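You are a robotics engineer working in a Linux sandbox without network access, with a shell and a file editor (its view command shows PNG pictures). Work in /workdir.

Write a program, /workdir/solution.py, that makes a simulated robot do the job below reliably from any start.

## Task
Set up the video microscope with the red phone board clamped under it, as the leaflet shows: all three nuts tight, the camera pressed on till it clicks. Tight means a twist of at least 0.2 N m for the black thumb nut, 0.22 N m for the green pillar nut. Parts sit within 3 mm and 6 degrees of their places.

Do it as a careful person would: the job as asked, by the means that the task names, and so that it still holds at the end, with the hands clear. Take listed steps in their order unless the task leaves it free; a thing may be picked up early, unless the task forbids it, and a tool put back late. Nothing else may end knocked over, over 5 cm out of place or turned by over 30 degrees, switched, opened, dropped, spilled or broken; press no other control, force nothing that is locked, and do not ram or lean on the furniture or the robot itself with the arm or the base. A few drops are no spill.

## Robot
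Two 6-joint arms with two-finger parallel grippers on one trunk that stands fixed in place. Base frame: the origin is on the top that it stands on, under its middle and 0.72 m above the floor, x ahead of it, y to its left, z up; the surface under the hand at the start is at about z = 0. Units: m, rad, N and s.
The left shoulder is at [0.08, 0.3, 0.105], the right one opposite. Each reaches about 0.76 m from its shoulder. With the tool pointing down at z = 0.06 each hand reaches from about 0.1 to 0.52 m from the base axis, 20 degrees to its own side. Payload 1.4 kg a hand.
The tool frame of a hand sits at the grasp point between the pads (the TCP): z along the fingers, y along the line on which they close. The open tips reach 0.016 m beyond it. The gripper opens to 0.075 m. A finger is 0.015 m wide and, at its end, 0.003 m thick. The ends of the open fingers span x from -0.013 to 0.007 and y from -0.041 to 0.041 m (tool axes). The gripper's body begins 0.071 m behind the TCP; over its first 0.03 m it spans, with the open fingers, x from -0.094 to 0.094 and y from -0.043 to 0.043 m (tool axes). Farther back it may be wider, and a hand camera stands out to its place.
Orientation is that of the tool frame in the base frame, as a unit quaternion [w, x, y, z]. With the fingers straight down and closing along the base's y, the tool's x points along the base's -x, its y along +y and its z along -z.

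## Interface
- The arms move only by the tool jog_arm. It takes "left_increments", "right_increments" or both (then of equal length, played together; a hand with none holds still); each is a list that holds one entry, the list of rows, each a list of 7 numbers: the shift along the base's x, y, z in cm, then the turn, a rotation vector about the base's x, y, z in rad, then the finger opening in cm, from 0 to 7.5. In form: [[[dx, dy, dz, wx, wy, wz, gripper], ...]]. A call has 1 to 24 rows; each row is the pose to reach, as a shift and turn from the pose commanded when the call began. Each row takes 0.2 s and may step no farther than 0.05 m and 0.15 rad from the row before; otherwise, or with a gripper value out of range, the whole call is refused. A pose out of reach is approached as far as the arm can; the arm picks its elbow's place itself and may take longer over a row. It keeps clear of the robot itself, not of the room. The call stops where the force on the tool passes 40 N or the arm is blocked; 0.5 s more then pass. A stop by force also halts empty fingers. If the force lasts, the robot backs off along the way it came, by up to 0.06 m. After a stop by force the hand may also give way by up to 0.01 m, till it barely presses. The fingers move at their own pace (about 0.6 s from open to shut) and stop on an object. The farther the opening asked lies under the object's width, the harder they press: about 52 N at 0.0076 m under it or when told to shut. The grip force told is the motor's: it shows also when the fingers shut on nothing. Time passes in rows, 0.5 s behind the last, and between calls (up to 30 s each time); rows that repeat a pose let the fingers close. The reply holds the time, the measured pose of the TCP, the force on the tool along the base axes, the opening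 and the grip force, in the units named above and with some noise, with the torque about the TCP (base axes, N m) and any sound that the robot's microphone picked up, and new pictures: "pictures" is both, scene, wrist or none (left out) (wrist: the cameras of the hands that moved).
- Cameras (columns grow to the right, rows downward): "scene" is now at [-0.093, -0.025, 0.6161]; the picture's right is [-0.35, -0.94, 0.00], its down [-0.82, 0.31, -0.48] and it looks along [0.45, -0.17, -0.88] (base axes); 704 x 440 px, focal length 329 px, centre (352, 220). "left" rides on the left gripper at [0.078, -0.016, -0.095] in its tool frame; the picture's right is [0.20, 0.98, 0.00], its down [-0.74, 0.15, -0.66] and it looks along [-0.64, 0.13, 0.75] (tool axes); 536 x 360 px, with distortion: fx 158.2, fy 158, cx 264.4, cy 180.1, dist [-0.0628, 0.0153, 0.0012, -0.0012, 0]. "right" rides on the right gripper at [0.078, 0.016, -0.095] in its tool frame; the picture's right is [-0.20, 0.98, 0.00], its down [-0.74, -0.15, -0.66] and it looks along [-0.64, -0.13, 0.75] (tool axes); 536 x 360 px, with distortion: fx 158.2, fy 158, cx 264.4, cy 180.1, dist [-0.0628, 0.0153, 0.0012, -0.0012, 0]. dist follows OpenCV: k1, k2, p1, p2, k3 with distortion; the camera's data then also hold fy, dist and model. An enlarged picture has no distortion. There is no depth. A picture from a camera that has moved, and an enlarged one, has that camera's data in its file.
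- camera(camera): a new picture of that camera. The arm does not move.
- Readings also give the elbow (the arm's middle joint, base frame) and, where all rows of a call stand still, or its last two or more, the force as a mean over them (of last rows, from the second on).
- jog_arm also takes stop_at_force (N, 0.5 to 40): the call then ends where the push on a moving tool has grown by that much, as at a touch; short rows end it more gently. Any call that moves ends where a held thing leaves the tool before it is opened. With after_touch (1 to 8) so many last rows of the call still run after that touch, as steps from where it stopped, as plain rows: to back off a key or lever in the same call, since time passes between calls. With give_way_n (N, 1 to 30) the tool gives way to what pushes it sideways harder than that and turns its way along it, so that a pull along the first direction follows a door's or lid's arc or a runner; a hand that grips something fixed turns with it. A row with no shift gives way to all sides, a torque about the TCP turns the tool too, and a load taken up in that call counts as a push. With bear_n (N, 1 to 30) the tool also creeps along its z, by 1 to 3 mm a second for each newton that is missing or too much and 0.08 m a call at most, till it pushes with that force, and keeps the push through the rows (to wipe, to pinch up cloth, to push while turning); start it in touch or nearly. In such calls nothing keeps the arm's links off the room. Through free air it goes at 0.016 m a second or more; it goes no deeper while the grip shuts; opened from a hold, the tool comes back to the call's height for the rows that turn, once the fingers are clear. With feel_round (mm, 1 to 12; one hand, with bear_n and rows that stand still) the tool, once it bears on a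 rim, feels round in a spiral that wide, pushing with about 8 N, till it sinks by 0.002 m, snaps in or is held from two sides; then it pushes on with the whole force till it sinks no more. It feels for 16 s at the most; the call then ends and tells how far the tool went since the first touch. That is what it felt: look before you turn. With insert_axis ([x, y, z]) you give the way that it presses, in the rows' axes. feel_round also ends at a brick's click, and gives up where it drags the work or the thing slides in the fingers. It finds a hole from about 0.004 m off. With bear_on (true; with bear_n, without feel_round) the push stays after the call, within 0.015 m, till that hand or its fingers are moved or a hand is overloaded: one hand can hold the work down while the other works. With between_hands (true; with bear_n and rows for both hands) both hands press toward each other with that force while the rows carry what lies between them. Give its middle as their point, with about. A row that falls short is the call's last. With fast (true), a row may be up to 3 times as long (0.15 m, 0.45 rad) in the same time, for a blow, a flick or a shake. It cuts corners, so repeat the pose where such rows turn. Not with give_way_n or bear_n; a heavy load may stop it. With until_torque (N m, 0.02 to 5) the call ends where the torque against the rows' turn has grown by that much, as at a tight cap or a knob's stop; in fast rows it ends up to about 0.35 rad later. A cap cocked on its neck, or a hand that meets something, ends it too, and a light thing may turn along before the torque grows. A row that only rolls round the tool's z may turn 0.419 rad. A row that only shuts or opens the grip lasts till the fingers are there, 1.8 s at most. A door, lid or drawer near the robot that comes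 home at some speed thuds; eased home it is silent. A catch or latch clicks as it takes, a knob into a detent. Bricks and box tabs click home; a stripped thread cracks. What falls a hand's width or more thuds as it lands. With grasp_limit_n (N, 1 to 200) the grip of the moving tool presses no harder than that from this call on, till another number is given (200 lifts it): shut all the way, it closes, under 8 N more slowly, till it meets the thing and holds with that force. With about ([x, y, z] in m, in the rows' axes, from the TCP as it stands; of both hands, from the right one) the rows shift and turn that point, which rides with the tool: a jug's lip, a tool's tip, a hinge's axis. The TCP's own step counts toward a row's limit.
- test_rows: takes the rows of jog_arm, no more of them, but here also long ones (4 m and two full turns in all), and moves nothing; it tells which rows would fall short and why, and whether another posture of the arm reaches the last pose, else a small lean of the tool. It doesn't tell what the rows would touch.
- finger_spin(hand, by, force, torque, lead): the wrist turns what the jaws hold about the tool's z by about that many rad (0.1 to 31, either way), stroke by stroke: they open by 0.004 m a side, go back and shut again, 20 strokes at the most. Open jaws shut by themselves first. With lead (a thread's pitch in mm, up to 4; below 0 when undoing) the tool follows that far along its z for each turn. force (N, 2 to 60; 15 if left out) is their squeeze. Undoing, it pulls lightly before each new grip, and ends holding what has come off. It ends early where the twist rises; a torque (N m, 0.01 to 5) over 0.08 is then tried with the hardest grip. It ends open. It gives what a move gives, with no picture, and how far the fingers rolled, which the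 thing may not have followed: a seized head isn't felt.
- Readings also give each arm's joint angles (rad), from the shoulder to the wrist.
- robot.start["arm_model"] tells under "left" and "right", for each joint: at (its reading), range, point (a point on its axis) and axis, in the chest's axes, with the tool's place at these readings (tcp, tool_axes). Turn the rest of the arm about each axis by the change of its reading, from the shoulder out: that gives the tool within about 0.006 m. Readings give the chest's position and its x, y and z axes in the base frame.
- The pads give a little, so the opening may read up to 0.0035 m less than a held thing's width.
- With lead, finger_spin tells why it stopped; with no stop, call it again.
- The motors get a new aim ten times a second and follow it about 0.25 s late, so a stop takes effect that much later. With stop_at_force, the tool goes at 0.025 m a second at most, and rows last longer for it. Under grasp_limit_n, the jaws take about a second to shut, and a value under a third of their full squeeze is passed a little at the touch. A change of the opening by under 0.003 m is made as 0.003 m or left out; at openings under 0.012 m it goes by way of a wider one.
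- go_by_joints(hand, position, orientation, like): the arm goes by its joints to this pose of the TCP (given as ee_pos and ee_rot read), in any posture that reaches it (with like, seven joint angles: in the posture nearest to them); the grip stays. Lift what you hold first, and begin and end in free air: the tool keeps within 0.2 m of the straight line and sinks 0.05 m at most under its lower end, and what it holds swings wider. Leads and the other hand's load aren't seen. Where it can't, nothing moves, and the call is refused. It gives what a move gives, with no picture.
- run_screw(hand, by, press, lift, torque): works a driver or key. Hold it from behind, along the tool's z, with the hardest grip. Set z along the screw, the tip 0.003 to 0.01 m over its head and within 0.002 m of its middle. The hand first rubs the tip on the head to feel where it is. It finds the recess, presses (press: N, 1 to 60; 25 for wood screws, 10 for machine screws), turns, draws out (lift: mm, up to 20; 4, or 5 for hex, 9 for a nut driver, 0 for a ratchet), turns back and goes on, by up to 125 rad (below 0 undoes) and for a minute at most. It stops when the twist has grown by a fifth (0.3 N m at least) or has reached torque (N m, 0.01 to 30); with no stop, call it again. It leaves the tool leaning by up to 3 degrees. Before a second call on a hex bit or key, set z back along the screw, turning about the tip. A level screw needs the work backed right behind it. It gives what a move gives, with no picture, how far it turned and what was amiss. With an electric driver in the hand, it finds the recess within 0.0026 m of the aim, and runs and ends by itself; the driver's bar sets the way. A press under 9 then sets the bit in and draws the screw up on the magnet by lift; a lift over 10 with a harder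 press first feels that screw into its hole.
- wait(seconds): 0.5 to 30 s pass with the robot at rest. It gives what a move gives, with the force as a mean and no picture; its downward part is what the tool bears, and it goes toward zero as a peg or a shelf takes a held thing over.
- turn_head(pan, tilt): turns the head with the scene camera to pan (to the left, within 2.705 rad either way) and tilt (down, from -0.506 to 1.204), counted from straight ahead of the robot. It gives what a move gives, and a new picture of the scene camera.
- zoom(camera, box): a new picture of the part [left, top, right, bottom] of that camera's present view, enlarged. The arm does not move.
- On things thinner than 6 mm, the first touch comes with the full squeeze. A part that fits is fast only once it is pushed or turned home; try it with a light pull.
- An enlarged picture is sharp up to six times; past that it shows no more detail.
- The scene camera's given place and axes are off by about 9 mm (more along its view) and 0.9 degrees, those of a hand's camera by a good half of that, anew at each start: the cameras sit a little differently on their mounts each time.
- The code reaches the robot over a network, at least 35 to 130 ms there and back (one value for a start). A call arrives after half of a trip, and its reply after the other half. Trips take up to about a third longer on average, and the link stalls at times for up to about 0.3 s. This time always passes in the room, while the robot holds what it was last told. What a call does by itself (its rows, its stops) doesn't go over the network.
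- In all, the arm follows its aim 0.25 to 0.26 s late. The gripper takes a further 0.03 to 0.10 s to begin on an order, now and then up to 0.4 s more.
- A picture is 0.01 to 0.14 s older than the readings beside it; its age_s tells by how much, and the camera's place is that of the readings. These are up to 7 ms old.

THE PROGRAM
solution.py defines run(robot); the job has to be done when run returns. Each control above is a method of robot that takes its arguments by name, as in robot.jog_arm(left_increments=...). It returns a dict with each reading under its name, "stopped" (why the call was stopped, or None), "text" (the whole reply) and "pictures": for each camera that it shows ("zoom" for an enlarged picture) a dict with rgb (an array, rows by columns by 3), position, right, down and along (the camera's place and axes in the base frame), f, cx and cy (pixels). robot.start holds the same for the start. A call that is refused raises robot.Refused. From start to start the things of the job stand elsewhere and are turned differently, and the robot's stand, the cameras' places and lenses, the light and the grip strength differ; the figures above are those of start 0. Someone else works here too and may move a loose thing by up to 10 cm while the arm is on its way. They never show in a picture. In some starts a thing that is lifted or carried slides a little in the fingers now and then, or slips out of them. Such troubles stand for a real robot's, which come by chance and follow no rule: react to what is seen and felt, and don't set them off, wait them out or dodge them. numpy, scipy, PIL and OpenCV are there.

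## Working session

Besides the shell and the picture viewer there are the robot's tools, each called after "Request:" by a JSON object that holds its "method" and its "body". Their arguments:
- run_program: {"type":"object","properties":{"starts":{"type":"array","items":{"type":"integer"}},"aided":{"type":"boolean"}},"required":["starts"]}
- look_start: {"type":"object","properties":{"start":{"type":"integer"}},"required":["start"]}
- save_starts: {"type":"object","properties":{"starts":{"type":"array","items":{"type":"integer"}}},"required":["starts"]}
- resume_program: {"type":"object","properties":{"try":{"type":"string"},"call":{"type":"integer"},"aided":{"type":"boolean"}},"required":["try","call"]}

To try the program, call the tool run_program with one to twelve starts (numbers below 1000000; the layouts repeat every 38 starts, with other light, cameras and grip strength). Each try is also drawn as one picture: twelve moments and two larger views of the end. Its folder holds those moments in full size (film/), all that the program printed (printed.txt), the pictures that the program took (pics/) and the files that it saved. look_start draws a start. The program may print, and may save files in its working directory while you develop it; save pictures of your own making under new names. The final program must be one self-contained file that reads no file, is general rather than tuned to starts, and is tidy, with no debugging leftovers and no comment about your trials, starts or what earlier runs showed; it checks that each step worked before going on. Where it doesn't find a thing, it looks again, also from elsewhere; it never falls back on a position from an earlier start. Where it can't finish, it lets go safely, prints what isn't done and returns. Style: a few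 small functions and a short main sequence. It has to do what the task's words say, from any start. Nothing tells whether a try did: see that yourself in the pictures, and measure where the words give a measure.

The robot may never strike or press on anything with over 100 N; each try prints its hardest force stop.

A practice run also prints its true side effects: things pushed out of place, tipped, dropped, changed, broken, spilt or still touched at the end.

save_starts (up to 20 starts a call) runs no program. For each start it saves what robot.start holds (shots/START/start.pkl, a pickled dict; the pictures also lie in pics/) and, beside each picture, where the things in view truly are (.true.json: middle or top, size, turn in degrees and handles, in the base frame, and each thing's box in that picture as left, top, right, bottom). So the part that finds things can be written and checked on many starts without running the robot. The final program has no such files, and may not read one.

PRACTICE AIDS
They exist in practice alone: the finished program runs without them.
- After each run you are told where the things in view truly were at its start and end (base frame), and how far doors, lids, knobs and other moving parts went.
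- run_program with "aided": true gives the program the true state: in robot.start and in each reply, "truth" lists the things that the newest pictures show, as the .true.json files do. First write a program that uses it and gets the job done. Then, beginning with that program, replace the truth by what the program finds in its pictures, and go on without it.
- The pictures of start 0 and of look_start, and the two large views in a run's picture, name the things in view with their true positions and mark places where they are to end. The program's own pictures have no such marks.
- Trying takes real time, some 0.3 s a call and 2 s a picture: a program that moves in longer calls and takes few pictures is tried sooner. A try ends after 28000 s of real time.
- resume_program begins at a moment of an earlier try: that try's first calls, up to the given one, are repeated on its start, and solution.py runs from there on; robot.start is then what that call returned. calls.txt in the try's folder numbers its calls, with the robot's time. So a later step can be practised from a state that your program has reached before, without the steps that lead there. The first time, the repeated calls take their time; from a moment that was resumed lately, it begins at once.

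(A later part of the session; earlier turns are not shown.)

View /workdir/m.png

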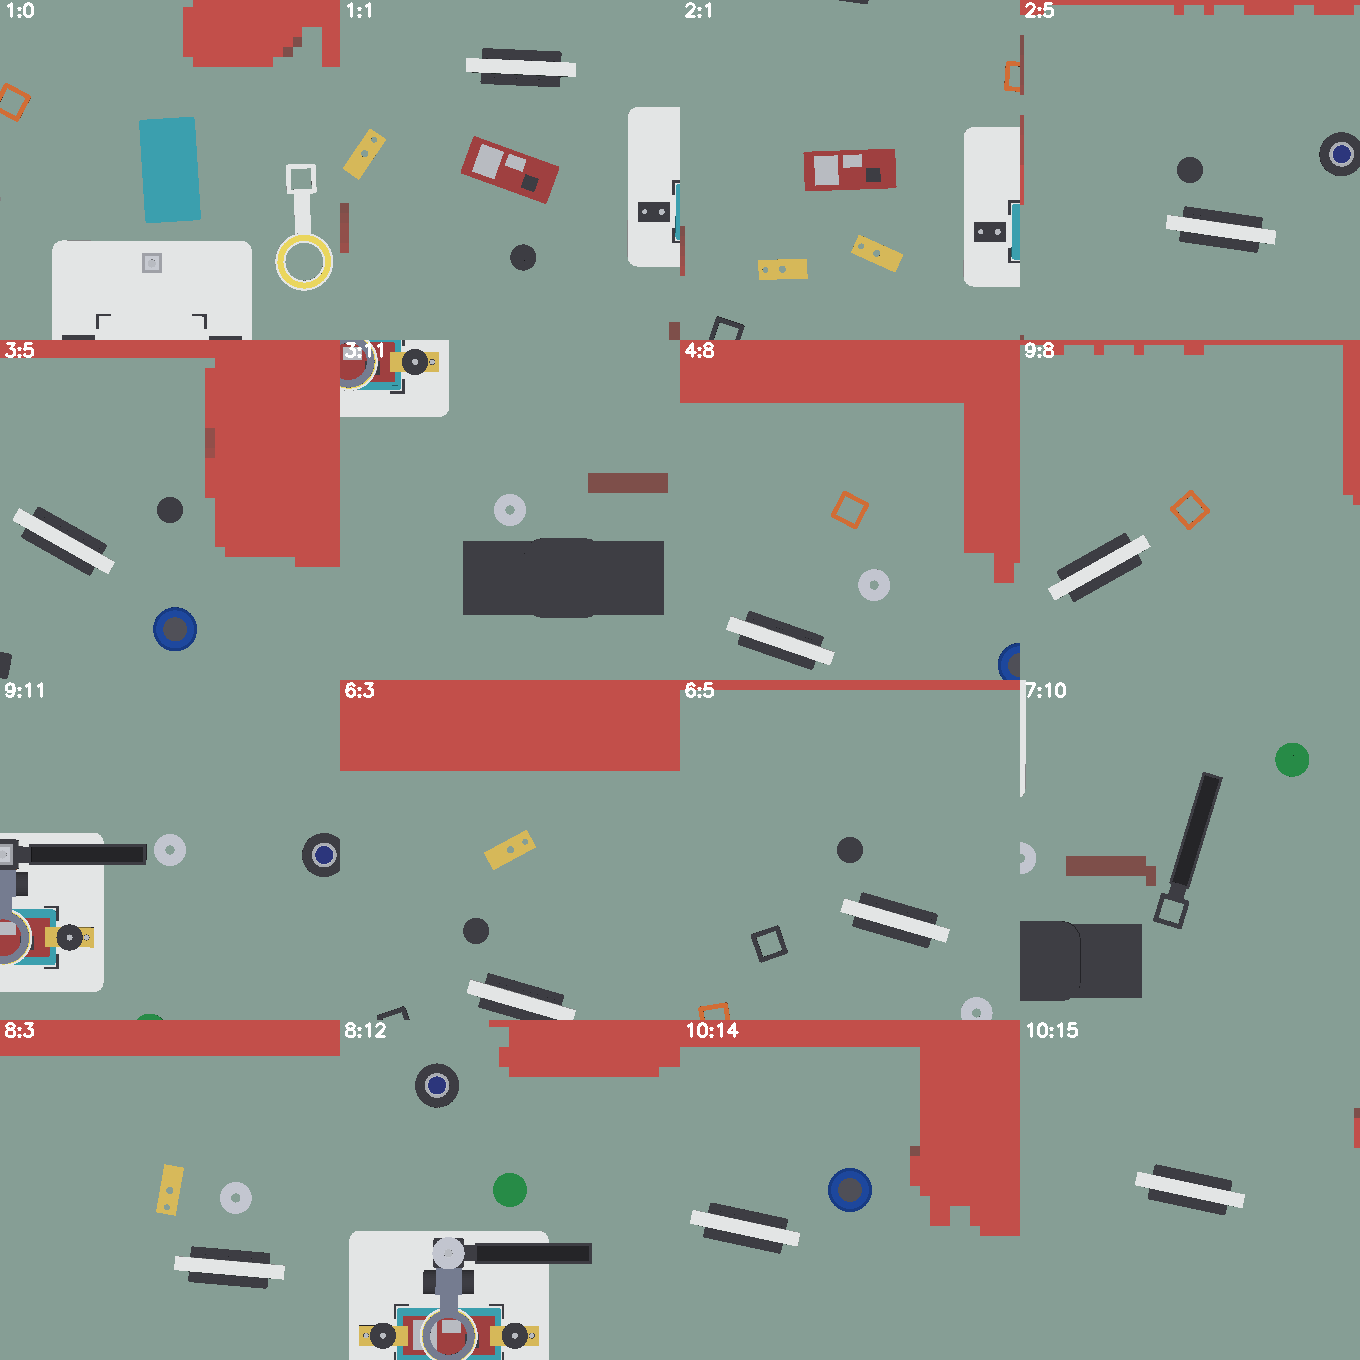

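```bash
cd /workdir; wc -l dev/src/*; ls dev dev/exp; ls runs | tail -5
```

```text
   96 dev/src/00_base.py
  116 dev/src/10_solid.py
  113 dev/src/15_models.py
  165 dev/src/20_vision.py
  130 dev/src/25_search.py
   49 dev/src/30_kin.py
   87 dev/src/40_belief.py
  246 dev/src/50_arm.py
  215 dev/src/60_bench.py
  229 dev/src/70_plan.py
  153 dev/src/80_survey.py
  221 dev/src/85_skills.py
  105 dev/src/90_main.py
 1925 total
dev:
build.py
cache
ck.py
ed.py
exp
go.py
kin0.py
lib.py
log.sh
mock.py
mont.py
shapes_par.py
src
stand_fit.pkl
stands.json
t_find.py
t_fing.py
t_fing2.py
t_kin.py
t_parts.py
t_plan.py
t_refit.py
t_stand.py
t_stands.py
t_why.py
truth.py
util.py

dev/exp:
arm0.py
dbg.py
e10.py
e12.py
e14.py
e19.py
e26.py
e28.py
e32.py
e34.py
e35.py
main1.py
035_start5
035_start6
035_start7
035_start8
035_start9
```

```bash
cd /workdir; cat dev/src/00_base.py dev/src/10_solid.py dev/src/15_models.py
```

```text
"""Sets up the video microscope as its leaflet shows.

Every part has a small solid model. Its place is found by fitting that model's edges to enlarged pictures, both
where it lies and in the fingers, and it is then steered onto its seat relative to the stand seen in the same view.
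Lengths are in mm, angles in rad; poses are 4 x 4 matrices in the base frame.
"""
import math
from dataclasses import dataclass, replace
from functools import lru_cache
from itertools import product

import cv2
import numpy as np
from scipy import ndimage
from scipy.sparse.csgraph import dijkstra
from scipy.spatial.transform import Rotation

PI = math.pi
UP = np.array([0.0, 0.0, 1.0])


class Trouble(Exception):
    """A step did not work out."""


# ---------------------------------------------------------------- poses

def rx(a):
    c, s = math.cos(a), math.sin(a)
    return np.array([[1, 0, 0], [0, c, -s], [0, s, c]])


def ry(a):
    c, s = math.cos(a), math.sin(a)
    return np.array([[c, 0, s], [0, 1, 0], [-s, 0, c]])


def rz(a):
    c, s = math.cos(a), math.sin(a)
    return np.array([[c, -s, 0], [s, c, 0], [0, 0, 1]])


def rot(vector):
    return cv2.Rodrigues(np.array(vector, float))[0]


def rotvec(R):
    return Rotation.from_matrix(R).as_rotvec()


def pose(p=(0, 0, 0), R=None):
    T = np.eye(4)
    T[:3, 3] = p
    if R is not None:
        T[:3, :3] = R
    return T


def inv(T):
    return pose(-T[:3, :3].T @ T[:3, 3], T[:3, :3].T)


def apply(T, points):
    return np.asarray(points) @ T[:3, :3].T + T[:3, 3]


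def moved(T, d):
    """T shifted by d[:3] and turned about its own origin by d[3:], both in the axes that T is given in."""
    return pose(T[:3, 3] + d[:3], rot(d[3:]) @ T[:3, :3])


def gap(A, B):
    """The move that takes A to B."""
    return np.r_[B[:3, 3] - A[:3, 3], rotvec(B[:3, :3] @ A[:3, :3].T)]


def lifted(T, height):
    return pose(T[:3, 3] + UP * height, T[:3, :3])


def yaw_of(T):
    return math.atan2(T[1, 0] - T[0, 1], T[0, 0] + T[1, 1])


def norm(v):
    return float(np.linalg.norm(v))


def unit(v):
    return v / np.maximum(np.linalg.norm(v, axis=-1, keepdims=True), 1e-9)


def dots(a, b):
    return np.einsum('...i,...i->...', a, b)


# ---------------------------------------------------------------- solids

def rect(x0, x1, y0, y1, radius=0.0):
    """A rectangle's outline, anticlockwise, with corners of that radius."""
    x0, x1 = sorted((x0, x1))
    y0, y1 = sorted((y0, y1))
    arc = np.linspace(0, PI / 2, 5 if radius > 3 else 4 if radius else 1)
    corners = (x1 - radius, y1 - radius), (x0 + radius, y1 - radius), (x0 + radius, y0 + radius), (x1 - radius, y0 + radius)
    return np.array([(x + radius * math.cos(a + k * PI / 2), y + radius * math.sin(a + k * PI / 2))
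                     for k, (x, y) in enumerate(corners) for a in arc])


def square(side, radius=0.0, x=0.0):
    return rect(x - side / 2, x + side / 2, -side / 2, side / 2, radius)


def disc(radius, x=0.0, y=0.0):
    count = 16 if radius < 6 else 32
    a = np.arange(count) * 2 * PI / count
    return np.c_[np.cos(a), np.sin(a)] * radius * (1 + (PI / count) ** 2 / 3) + (x, y)


class Solid:
    """A convex block between two heights, with holes (outline, floor height) going down from its top."""

    def __init__(self, outline, z0, z1, colour, top=None, holes=(), fillet=0.0, at=None, edges=True, metal=False):
        self.at = np.eye(4) if at is None else at
        self.colour, self.fillet, self.metal, self.rims = np.array(colour, float), fillet, metal, []
        self.corners, self.planes = self.block(outline, outline if top is None else top, z0, z1, 1)
        self.holes = [self.block(hole, hole, floor, z1, -1, floor <= z0)[1] for hole, floor in holes]
        self.middle = (self.corners.max(0) + self.corners.min(0)) / 2
        self.radius = np.linalg.norm(self.corners - self.middle, axis=1).max()
        if not edges:
            self.rims = []

    def block(self, lower, upper, z0, z1, sign, through=True):
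        """Corners and planes of the block (sign 1) or of a hole (-1); its edges are added to self.rims."""
        lo, hi = (apply(self.at, np.c_[outline, np.full(len(outline), z)]) for outline, z in ((lower, z0), (upper, z1)))
        lo_next, hi_next = np.roll(lo, -1, 0), np.roll(hi, -1, 0)
        sides = unit(np.cross(hi_next - lo, hi - lo_next))
        up = np.tile(self.at[:3, 2], (len(lo), 1))
        self.rims.append((hi, hi_next, up, sign * sides))
        if through:
            self.rims.append((lo, lo_next, -up, sign * sides))
        if sign > 0:
            self.rims.append((lo, hi, sides, np.roll(sides, 1, 0)))
        normals = np.r_[sides, up[:1], -up[:1]]
        extra = 0.01 * (sign < 0)
        return np.r_[lo, hi], (normals, np.r_[dots(sides, lo + hi_next) / 2, up[0] @ hi[0] + extra, extra - up[0] @ lo[0]])

    def hit(self, origin, rays):
        """Depth, surface normal and whether that is inside a hole, for rays from one origin."""
        def span(planes):
            normals, offsets = planes
            slope = rays @ normals.T
            t = (offsets - normals @ origin) / np.where(np.abs(slope) < 1e-9, 1e-9, slope)
            enter, leave = np.where(slope < 0, t, -np.inf), np.where(slope >= 0, t, np.inf)
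            return enter.max(1), leave.min(1), normals[enter.argmax(1)], normals[leave.argmin(1)]

        near, far, normal, _ = span(self.planes)
        inner = np.zeros(len(rays), bool)
        for hole in self.holes:
            enter, leave, _, wall = span(hole)
            inside = (enter <= near) & (near < leave)
            near, normal, inner = np.where(inside, leave, near), np.where(inside[:, None], -wall, normal), inner | inside
        return np.where((near < far) & (near > 0), near, np.inf), normal, inner


class Shape:
    """A thing made of solids, with points spread along all their edges."""

    def __init__(self, solids, spacing=1.2):
        self.solids = solids
        self.corners = np.concatenate([s.corners for s in solids])
        self.lo, self.hi = self.corners.min(0), self.corners.max(0)
        self.middle, self.radius = (self.lo + self.hi) / 2, norm(self.hi - self.lo) / 2
        self.centres, self.radii = np.array([s.middle for s in solids]), np.array([s.radius for s in solids])
        self.normals, self.offsets = (np.concatenate(column) for column in zip(*[s.planes for s in solids]))
        self.starts = np.cumsum([0] + [len(s.planes[1]) for s in solids[:-1]])
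        rims = [(*rim, np.full(len(rim[0]), s.fillet), np.full(len(rim[0]), s.metal)) for s in solids for rim in s.rims]
        if rims:
            a, b, n1, n2, fillet, metal = (np.concatenate(column) for column in zip(*rims))
            length = np.linalg.norm(b - a, axis=1)
            count = np.clip(length / spacing + 0.637, 1, 48).astype(int)
            edge = np.repeat(np.arange(len(a)), count)
            share = (np.arange(len(edge)) - np.repeat(np.cumsum(count) - count, count) + 0.5) / count[edge]
            self.points = a[edge] + (b - a)[edge] * share[:, None]
            self.along, self.n1, self.n2 = unit(b - a)[edge], n1[edge], n2[edge]
            self.fillet, self.metal, self.length = fillet[edge], metal[edge], (length / count)[edge]

    def distance(self, points):
        """How far the points are from it at least; its holes count as filled."""
        return np.maximum.reduceat(points @ self.normals.T - self.offsets, self.starts, axis=1).min(1)


TABLE_COLOUR = np.array([134.0, 158.0, 149.0])


def cast(scene, origin, rays):
    """Depth, rough colour and index in the scene (a list of (shape, pose); -1 is the table) that the rays meet."""
    depth, colour = np.full(len(rays), np.inf), np.tile(TABLE_COLOUR, (len(rays), 1))
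    owner = np.full(len(rays), -1)
    for index, (shape, T) in enumerate(scene):
        o, d = (origin - T[:3, 3]) @ T[:3, :3], rays @ T[:3, :3]
        toward = shape.centres - o
        near = (d @ toward.T) ** 2 > dots(toward, toward) - shape.radii ** 2
        for k in np.flatnonzero(near.any(0)):
            rows = np.flatnonzero(near[:, k])
            t, normal, inner = shape.solids[k].hit(o, d[rows])
            first = t < depth[rows]
            shade = (0.58 + 0.42 * (normal[first] @ T[2, :3])) * np.where(inner[first], 0.6, 1)
            rows = rows[first]
            depth[rows], colour[rows], owner[rows] = t[first], shape.solids[k].colour * shade[:, None], index
    return depth, colour, owner


# ---------------------------------------------------------------- the kit

WHITE, BLACK, STEEL, GREY = (228, 230, 230), (62, 62, 68), (185, 188, 194), (118, 125, 145)
TEAL, RED, GOLD, ORANGE = (60, 160, 175), (160, 65, 65), (215, 185, 90), (210, 110, 55)
GREEN, BLUE, YELLOW, BRIGHT = (40, 140, 72), (30, 72, 158), (235, 215, 95), (250, 255, 255)
PILLAR_X, PILLAR_TOP, STUD_Y, STUD_TOP = 83.0, 199.0, 66.0, 46.5


def corner_guides(inner, outer, start, z0, z1, colour):
    """The four L-shaped guides round a seat."""
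    legs = (inner[0], outer[0], start[1], outer[1]), (start[0], outer[0], inner[1], outer[1])
    return [Solid(rect(sx * x0, sx * x1, sy * y0, sy * y1), z0, z1, colour, fillet=0.3)
            for sx in (1, -1) for sy in (1, -1) for x0, x1, y0, y1 in legs]


def pin(radius, x, y, z0, z1):
    return Solid(disc(radius, x, y), z0, z1, STEEL, edges=False)


def sleeve(height, colour):
    return Solid(square(30, 2), 0, height, colour, holes=[(square(20.5), 0)], fillet=0.1)


def nut(radius, hub, bore, colour):
    return Shape([Solid(disc(radius), 5, 15, colour, holes=[(disc(bore), 0)], fillet=0.3), Solid(disc(hub), 0, 5, colour)])


def stand_shape():
    """Its origin is on the table under the middle of the board's seat, and x points at the pillar."""
    solids = [Solid(rect(-55, 105, -100, 100, 10), 0, 16, WHITE, fillet=1.5),
              *corner_guides((29.2, 52.7), (31.5, 55.5), (16.5, 40.5), 16, 20.6, BLACK),
              Solid(square(20, 0, PILLAR_X), 16, 172, (235, 238, 242), metal=True),
              Solid(square(20, 0, PILLAR_X), 172, 177, (200, 203, 210), top=square(14, 0, PILLAR_X), edges=False),
              pin(4, PILLAR_X, 0, 177, PILLAR_TOP)]
    for side in (1, -1):
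        solids += [Solid(rect(-10, 10, 57.1 * side, 90 * side), 16, 22.6, BLACK, fillet=0.3),
                   pin(3, 0, STUD_Y * side, 22.6, STUD_TOP), pin(2.5, 0, 83 * side, 22.6, 30)]
    return Shape(solids)


STAND = stand_shape()
CRADLE = Shape([Solid(rect(-28, 28, -52, 52, 3), 0, 5, TEAL, fillet=0.3),
                *corner_guides((20.25, 46.2), (23.4, 49.4), (13.3, 39.2), 5, 7, TEAL)])
BOARD = Shape([Solid(rect(-19.9, 19.9, -46, 46, 1.5), 0, 1.7, RED, fillet=0.2), Solid(rect(-14.3, 15.1, 11.7, 35.5), 1.7, 2.6, STEEL),
               Solid(rect(2.5, 15.2, -12.3, 6.6), 1.7, 2.6, STEEL), Solid(rect(-12.8, 1.4, -30.4, -15.9), 1.7, 2.2, BLACK)])
CLAMP = Shape([Solid(rect(-10, 10, -25, 24), 0, 8, GOLD, holes=[(disc(3.6), 0), (disc(3, 0, 17), 0)], fillet=0.3)])
THUMB_NUT, PILLAR_NUT = nut(13.1, 8, 3.3, BLACK), nut(17.1, 11, 4.3, GREEN)
LONG_SPACER, SHORT_SPACER = Shape([sleeve(55, BLACK)]), Shape([sleeve(20, ORANGE)])
WASHER = Shape([Solid(disc(16), 0, 5, (195, 198, 208), holes=[(disc(4.6), 0)], fillet=0.3)])
LAMP = Shape([sleeve(22, WHITE), Solid(rect(-56, -15, -8, 8), 0, 12, WHITE, fillet=0.8),
              Solid(disc(29, -PILLAR_X), 0, 16, WHITE, holes=[(disc(18.9, -PILLAR_X), 0)], fillet=0.5),
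              Solid(disc(26.9, -PILLAR_X), 16, 16.2, YELLOW, holes=[(disc(20.9, -PILLAR_X), 16)])])
FOCUS_ARM = Shape([sleeve(40, GREY), Solid(rect(-42, -15, -13, 13), 0, 40, GREY, fillet=1.5),
                   Solid(rect(-60, -42, -9, 9), 0, 18, GREY, fillet=0.5),
                   Solid(disc(26, -PILLAR_X), 0, 18, GREY, holes=[(disc(18.4, -PILLAR_X), 0)], fillet=0.1),
                   Solid(disc(12), -25, 25, BLACK, at=pose((-29, 0, 22), rx(PI / 2)))])
BRACKET = Shape([sleeve(24, BLACK), Solid(rect(-8, 8, -26, -15), 0, 24, BLACK, fillet=0.5),
                 Solid(rect(-10.4, 10.4, -143, -26), 0, 24, BLACK, holes=[(rect(-7.6, 7.6, -140, -28.6), 5)], fillet=0.3)])
LENS = Shape([Solid(disc(18), 0, 35, BLACK), Solid(disc(22), 35, 66.8, BLACK), Solid(disc(22), 66.8, 69.4, BRIGHT),
              Solid(disc(22), 69.4, 75.5, BLACK, fillet=0.3), Solid(disc(12.4), 75.5, 84, BLACK),
              Solid(disc(12.4), 84, 86, STEEL, top=disc(9.7)), Solid(disc(9), 86, 86.1, (45, 55, 125))])
CAMERA = Shape([Solid(disc(22), 0, 26.1, BLUE), Solid(disc(22), 26.1, 27.6, BRIGHT), Solid(disc(22), 27.6, 36, BLUE),
                Solid(disc(22), 36, 40, BLUE, top=disc(19)), Solid(disc(12), 40, 40.1, (80, 80, 88))])
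MONITOR = Shape([Solid(rect(-7, 7, -55, 55), 0, 78, WHITE, fillet=2), Solid(rect(-7.2, -7, -48.8, 48.8), 23.9, 73.7, (55, 65, 62))])
BLOCK = Shape([Solid(rect(-13, 13, -42, 42, 3), 0, 8, BLACK, fillet=0.5)])
HOLDER = Shape([Solid(rect(-18, 18, -40, 40, 2), 0, 4, BLACK, fillet=0.4),
                *[Solid(rect(7.7 * side, 11 * side, -35, 35), 4, 17, BLACK, fillet=0.4) for side in (1, -1)]])


# ---------------------------------------------------------------- the robot's own shape

FINGER = np.array([[-62, -95, 3.5, 30], [-45, -59.5, 3, 21.9], [-10.9, -27.8, 0.4, 7.8], [16, -5.3, 0, 3.2]])
FINGER_EDGE, TIP = 7.0, 16.0        # FINGER's rows: z, least x, inner and outer face; its other edge is straight


@lru_cache(maxsize=64)
def fingers(opening, grown=0.0):
    """The two fingers in the tool frame."""
    solids = []
    for side in (1, -1):
        levels = [rect(x - grown, FINGER_EDGE + grown, side * (opening / 2 + inner), side * (opening / 2 + outer + grown))
                  for _, x, inner, outer in FINGER]
        solids += [Solid(levels[k], FINGER[k, 0], FINGER[k + 1, 0] + grown * (k == 2), (50, 50, 54), top=levels[k + 1],
                         fillet=0.8, edges=k > 0 and not grown) for k in range(3)]
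    return Shape(solids)


def bar(radius, z0, z1, x=0.0, y=0.0, at=None):
    return Solid(square(2 * radius, radius / 2) + (x, y), z0, z1, BLACK, at=at, edges=False)


PALM = Shape([Solid(rect(-99, 9, -48, 48), -112, -60, BLACK, edges=False), bar(33, -170, -112, -44), bar(44, -255, -165, -44),
              Solid(rect(9, 100, -28, 28), -122, -97, BLACK, edges=False)])
UPPER_LINK, FORE_LINK = Shape([bar(36, -32, 190), bar(50, 190, 305)]), Shape([bar(36, -25, 285, -55)])
FOOT = Shape([bar(40, 0, 135), Solid(rect(-37, 37, -101, 101), 0, 8, BLACK, edges=False)])
MAST = Shape([bar(54, 0, 15), bar(38, 15, 70), bar(24, 50, 560, at=pose(R=ry(-0.31)))]), pose((14, 0, 0))


@lru_cache(maxsize=64)
def hand_balls(opening):
    """Balls (x, y, z, radius) that fill the gripper and its camera, in the tool frame."""
    balls = []
    for z in (14.4, 9, 2, -6, -15, -25, -37, -50):
        x, inner, outer = (np.interp(z, FINGER[:, 0], FINGER[:, k]) for k in (1, 2, 3))
        r = (outer - inner) / 2
        balls += [(u, side * (opening / 2 + inner + r), z, r) for side in (1, -1)
                  for u in np.linspace(x + r, FINGER_EDGE - r, 3 if z > 0 else 5)]
    balls += [(x, y, -77, 15) for x in np.linspace(-82, -8, 5) for y in (-30, -10, 10, 30)]
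    balls += [(x, side * (opening / 2 + 16), -64, 12) for x in (-83, -44, -5) for side in (1, -1)]
    balls += [(-44, 0, -112, 32), (-44, 0, -145, 32), (-82, 0, -102, 14), (-44, 0, -180, 44)]
    return np.array(balls + [(85, 16, -104, 19), (85, -16, -104, 19), (58, 0, -110, 17), (26, 0, -110, 14)])
```

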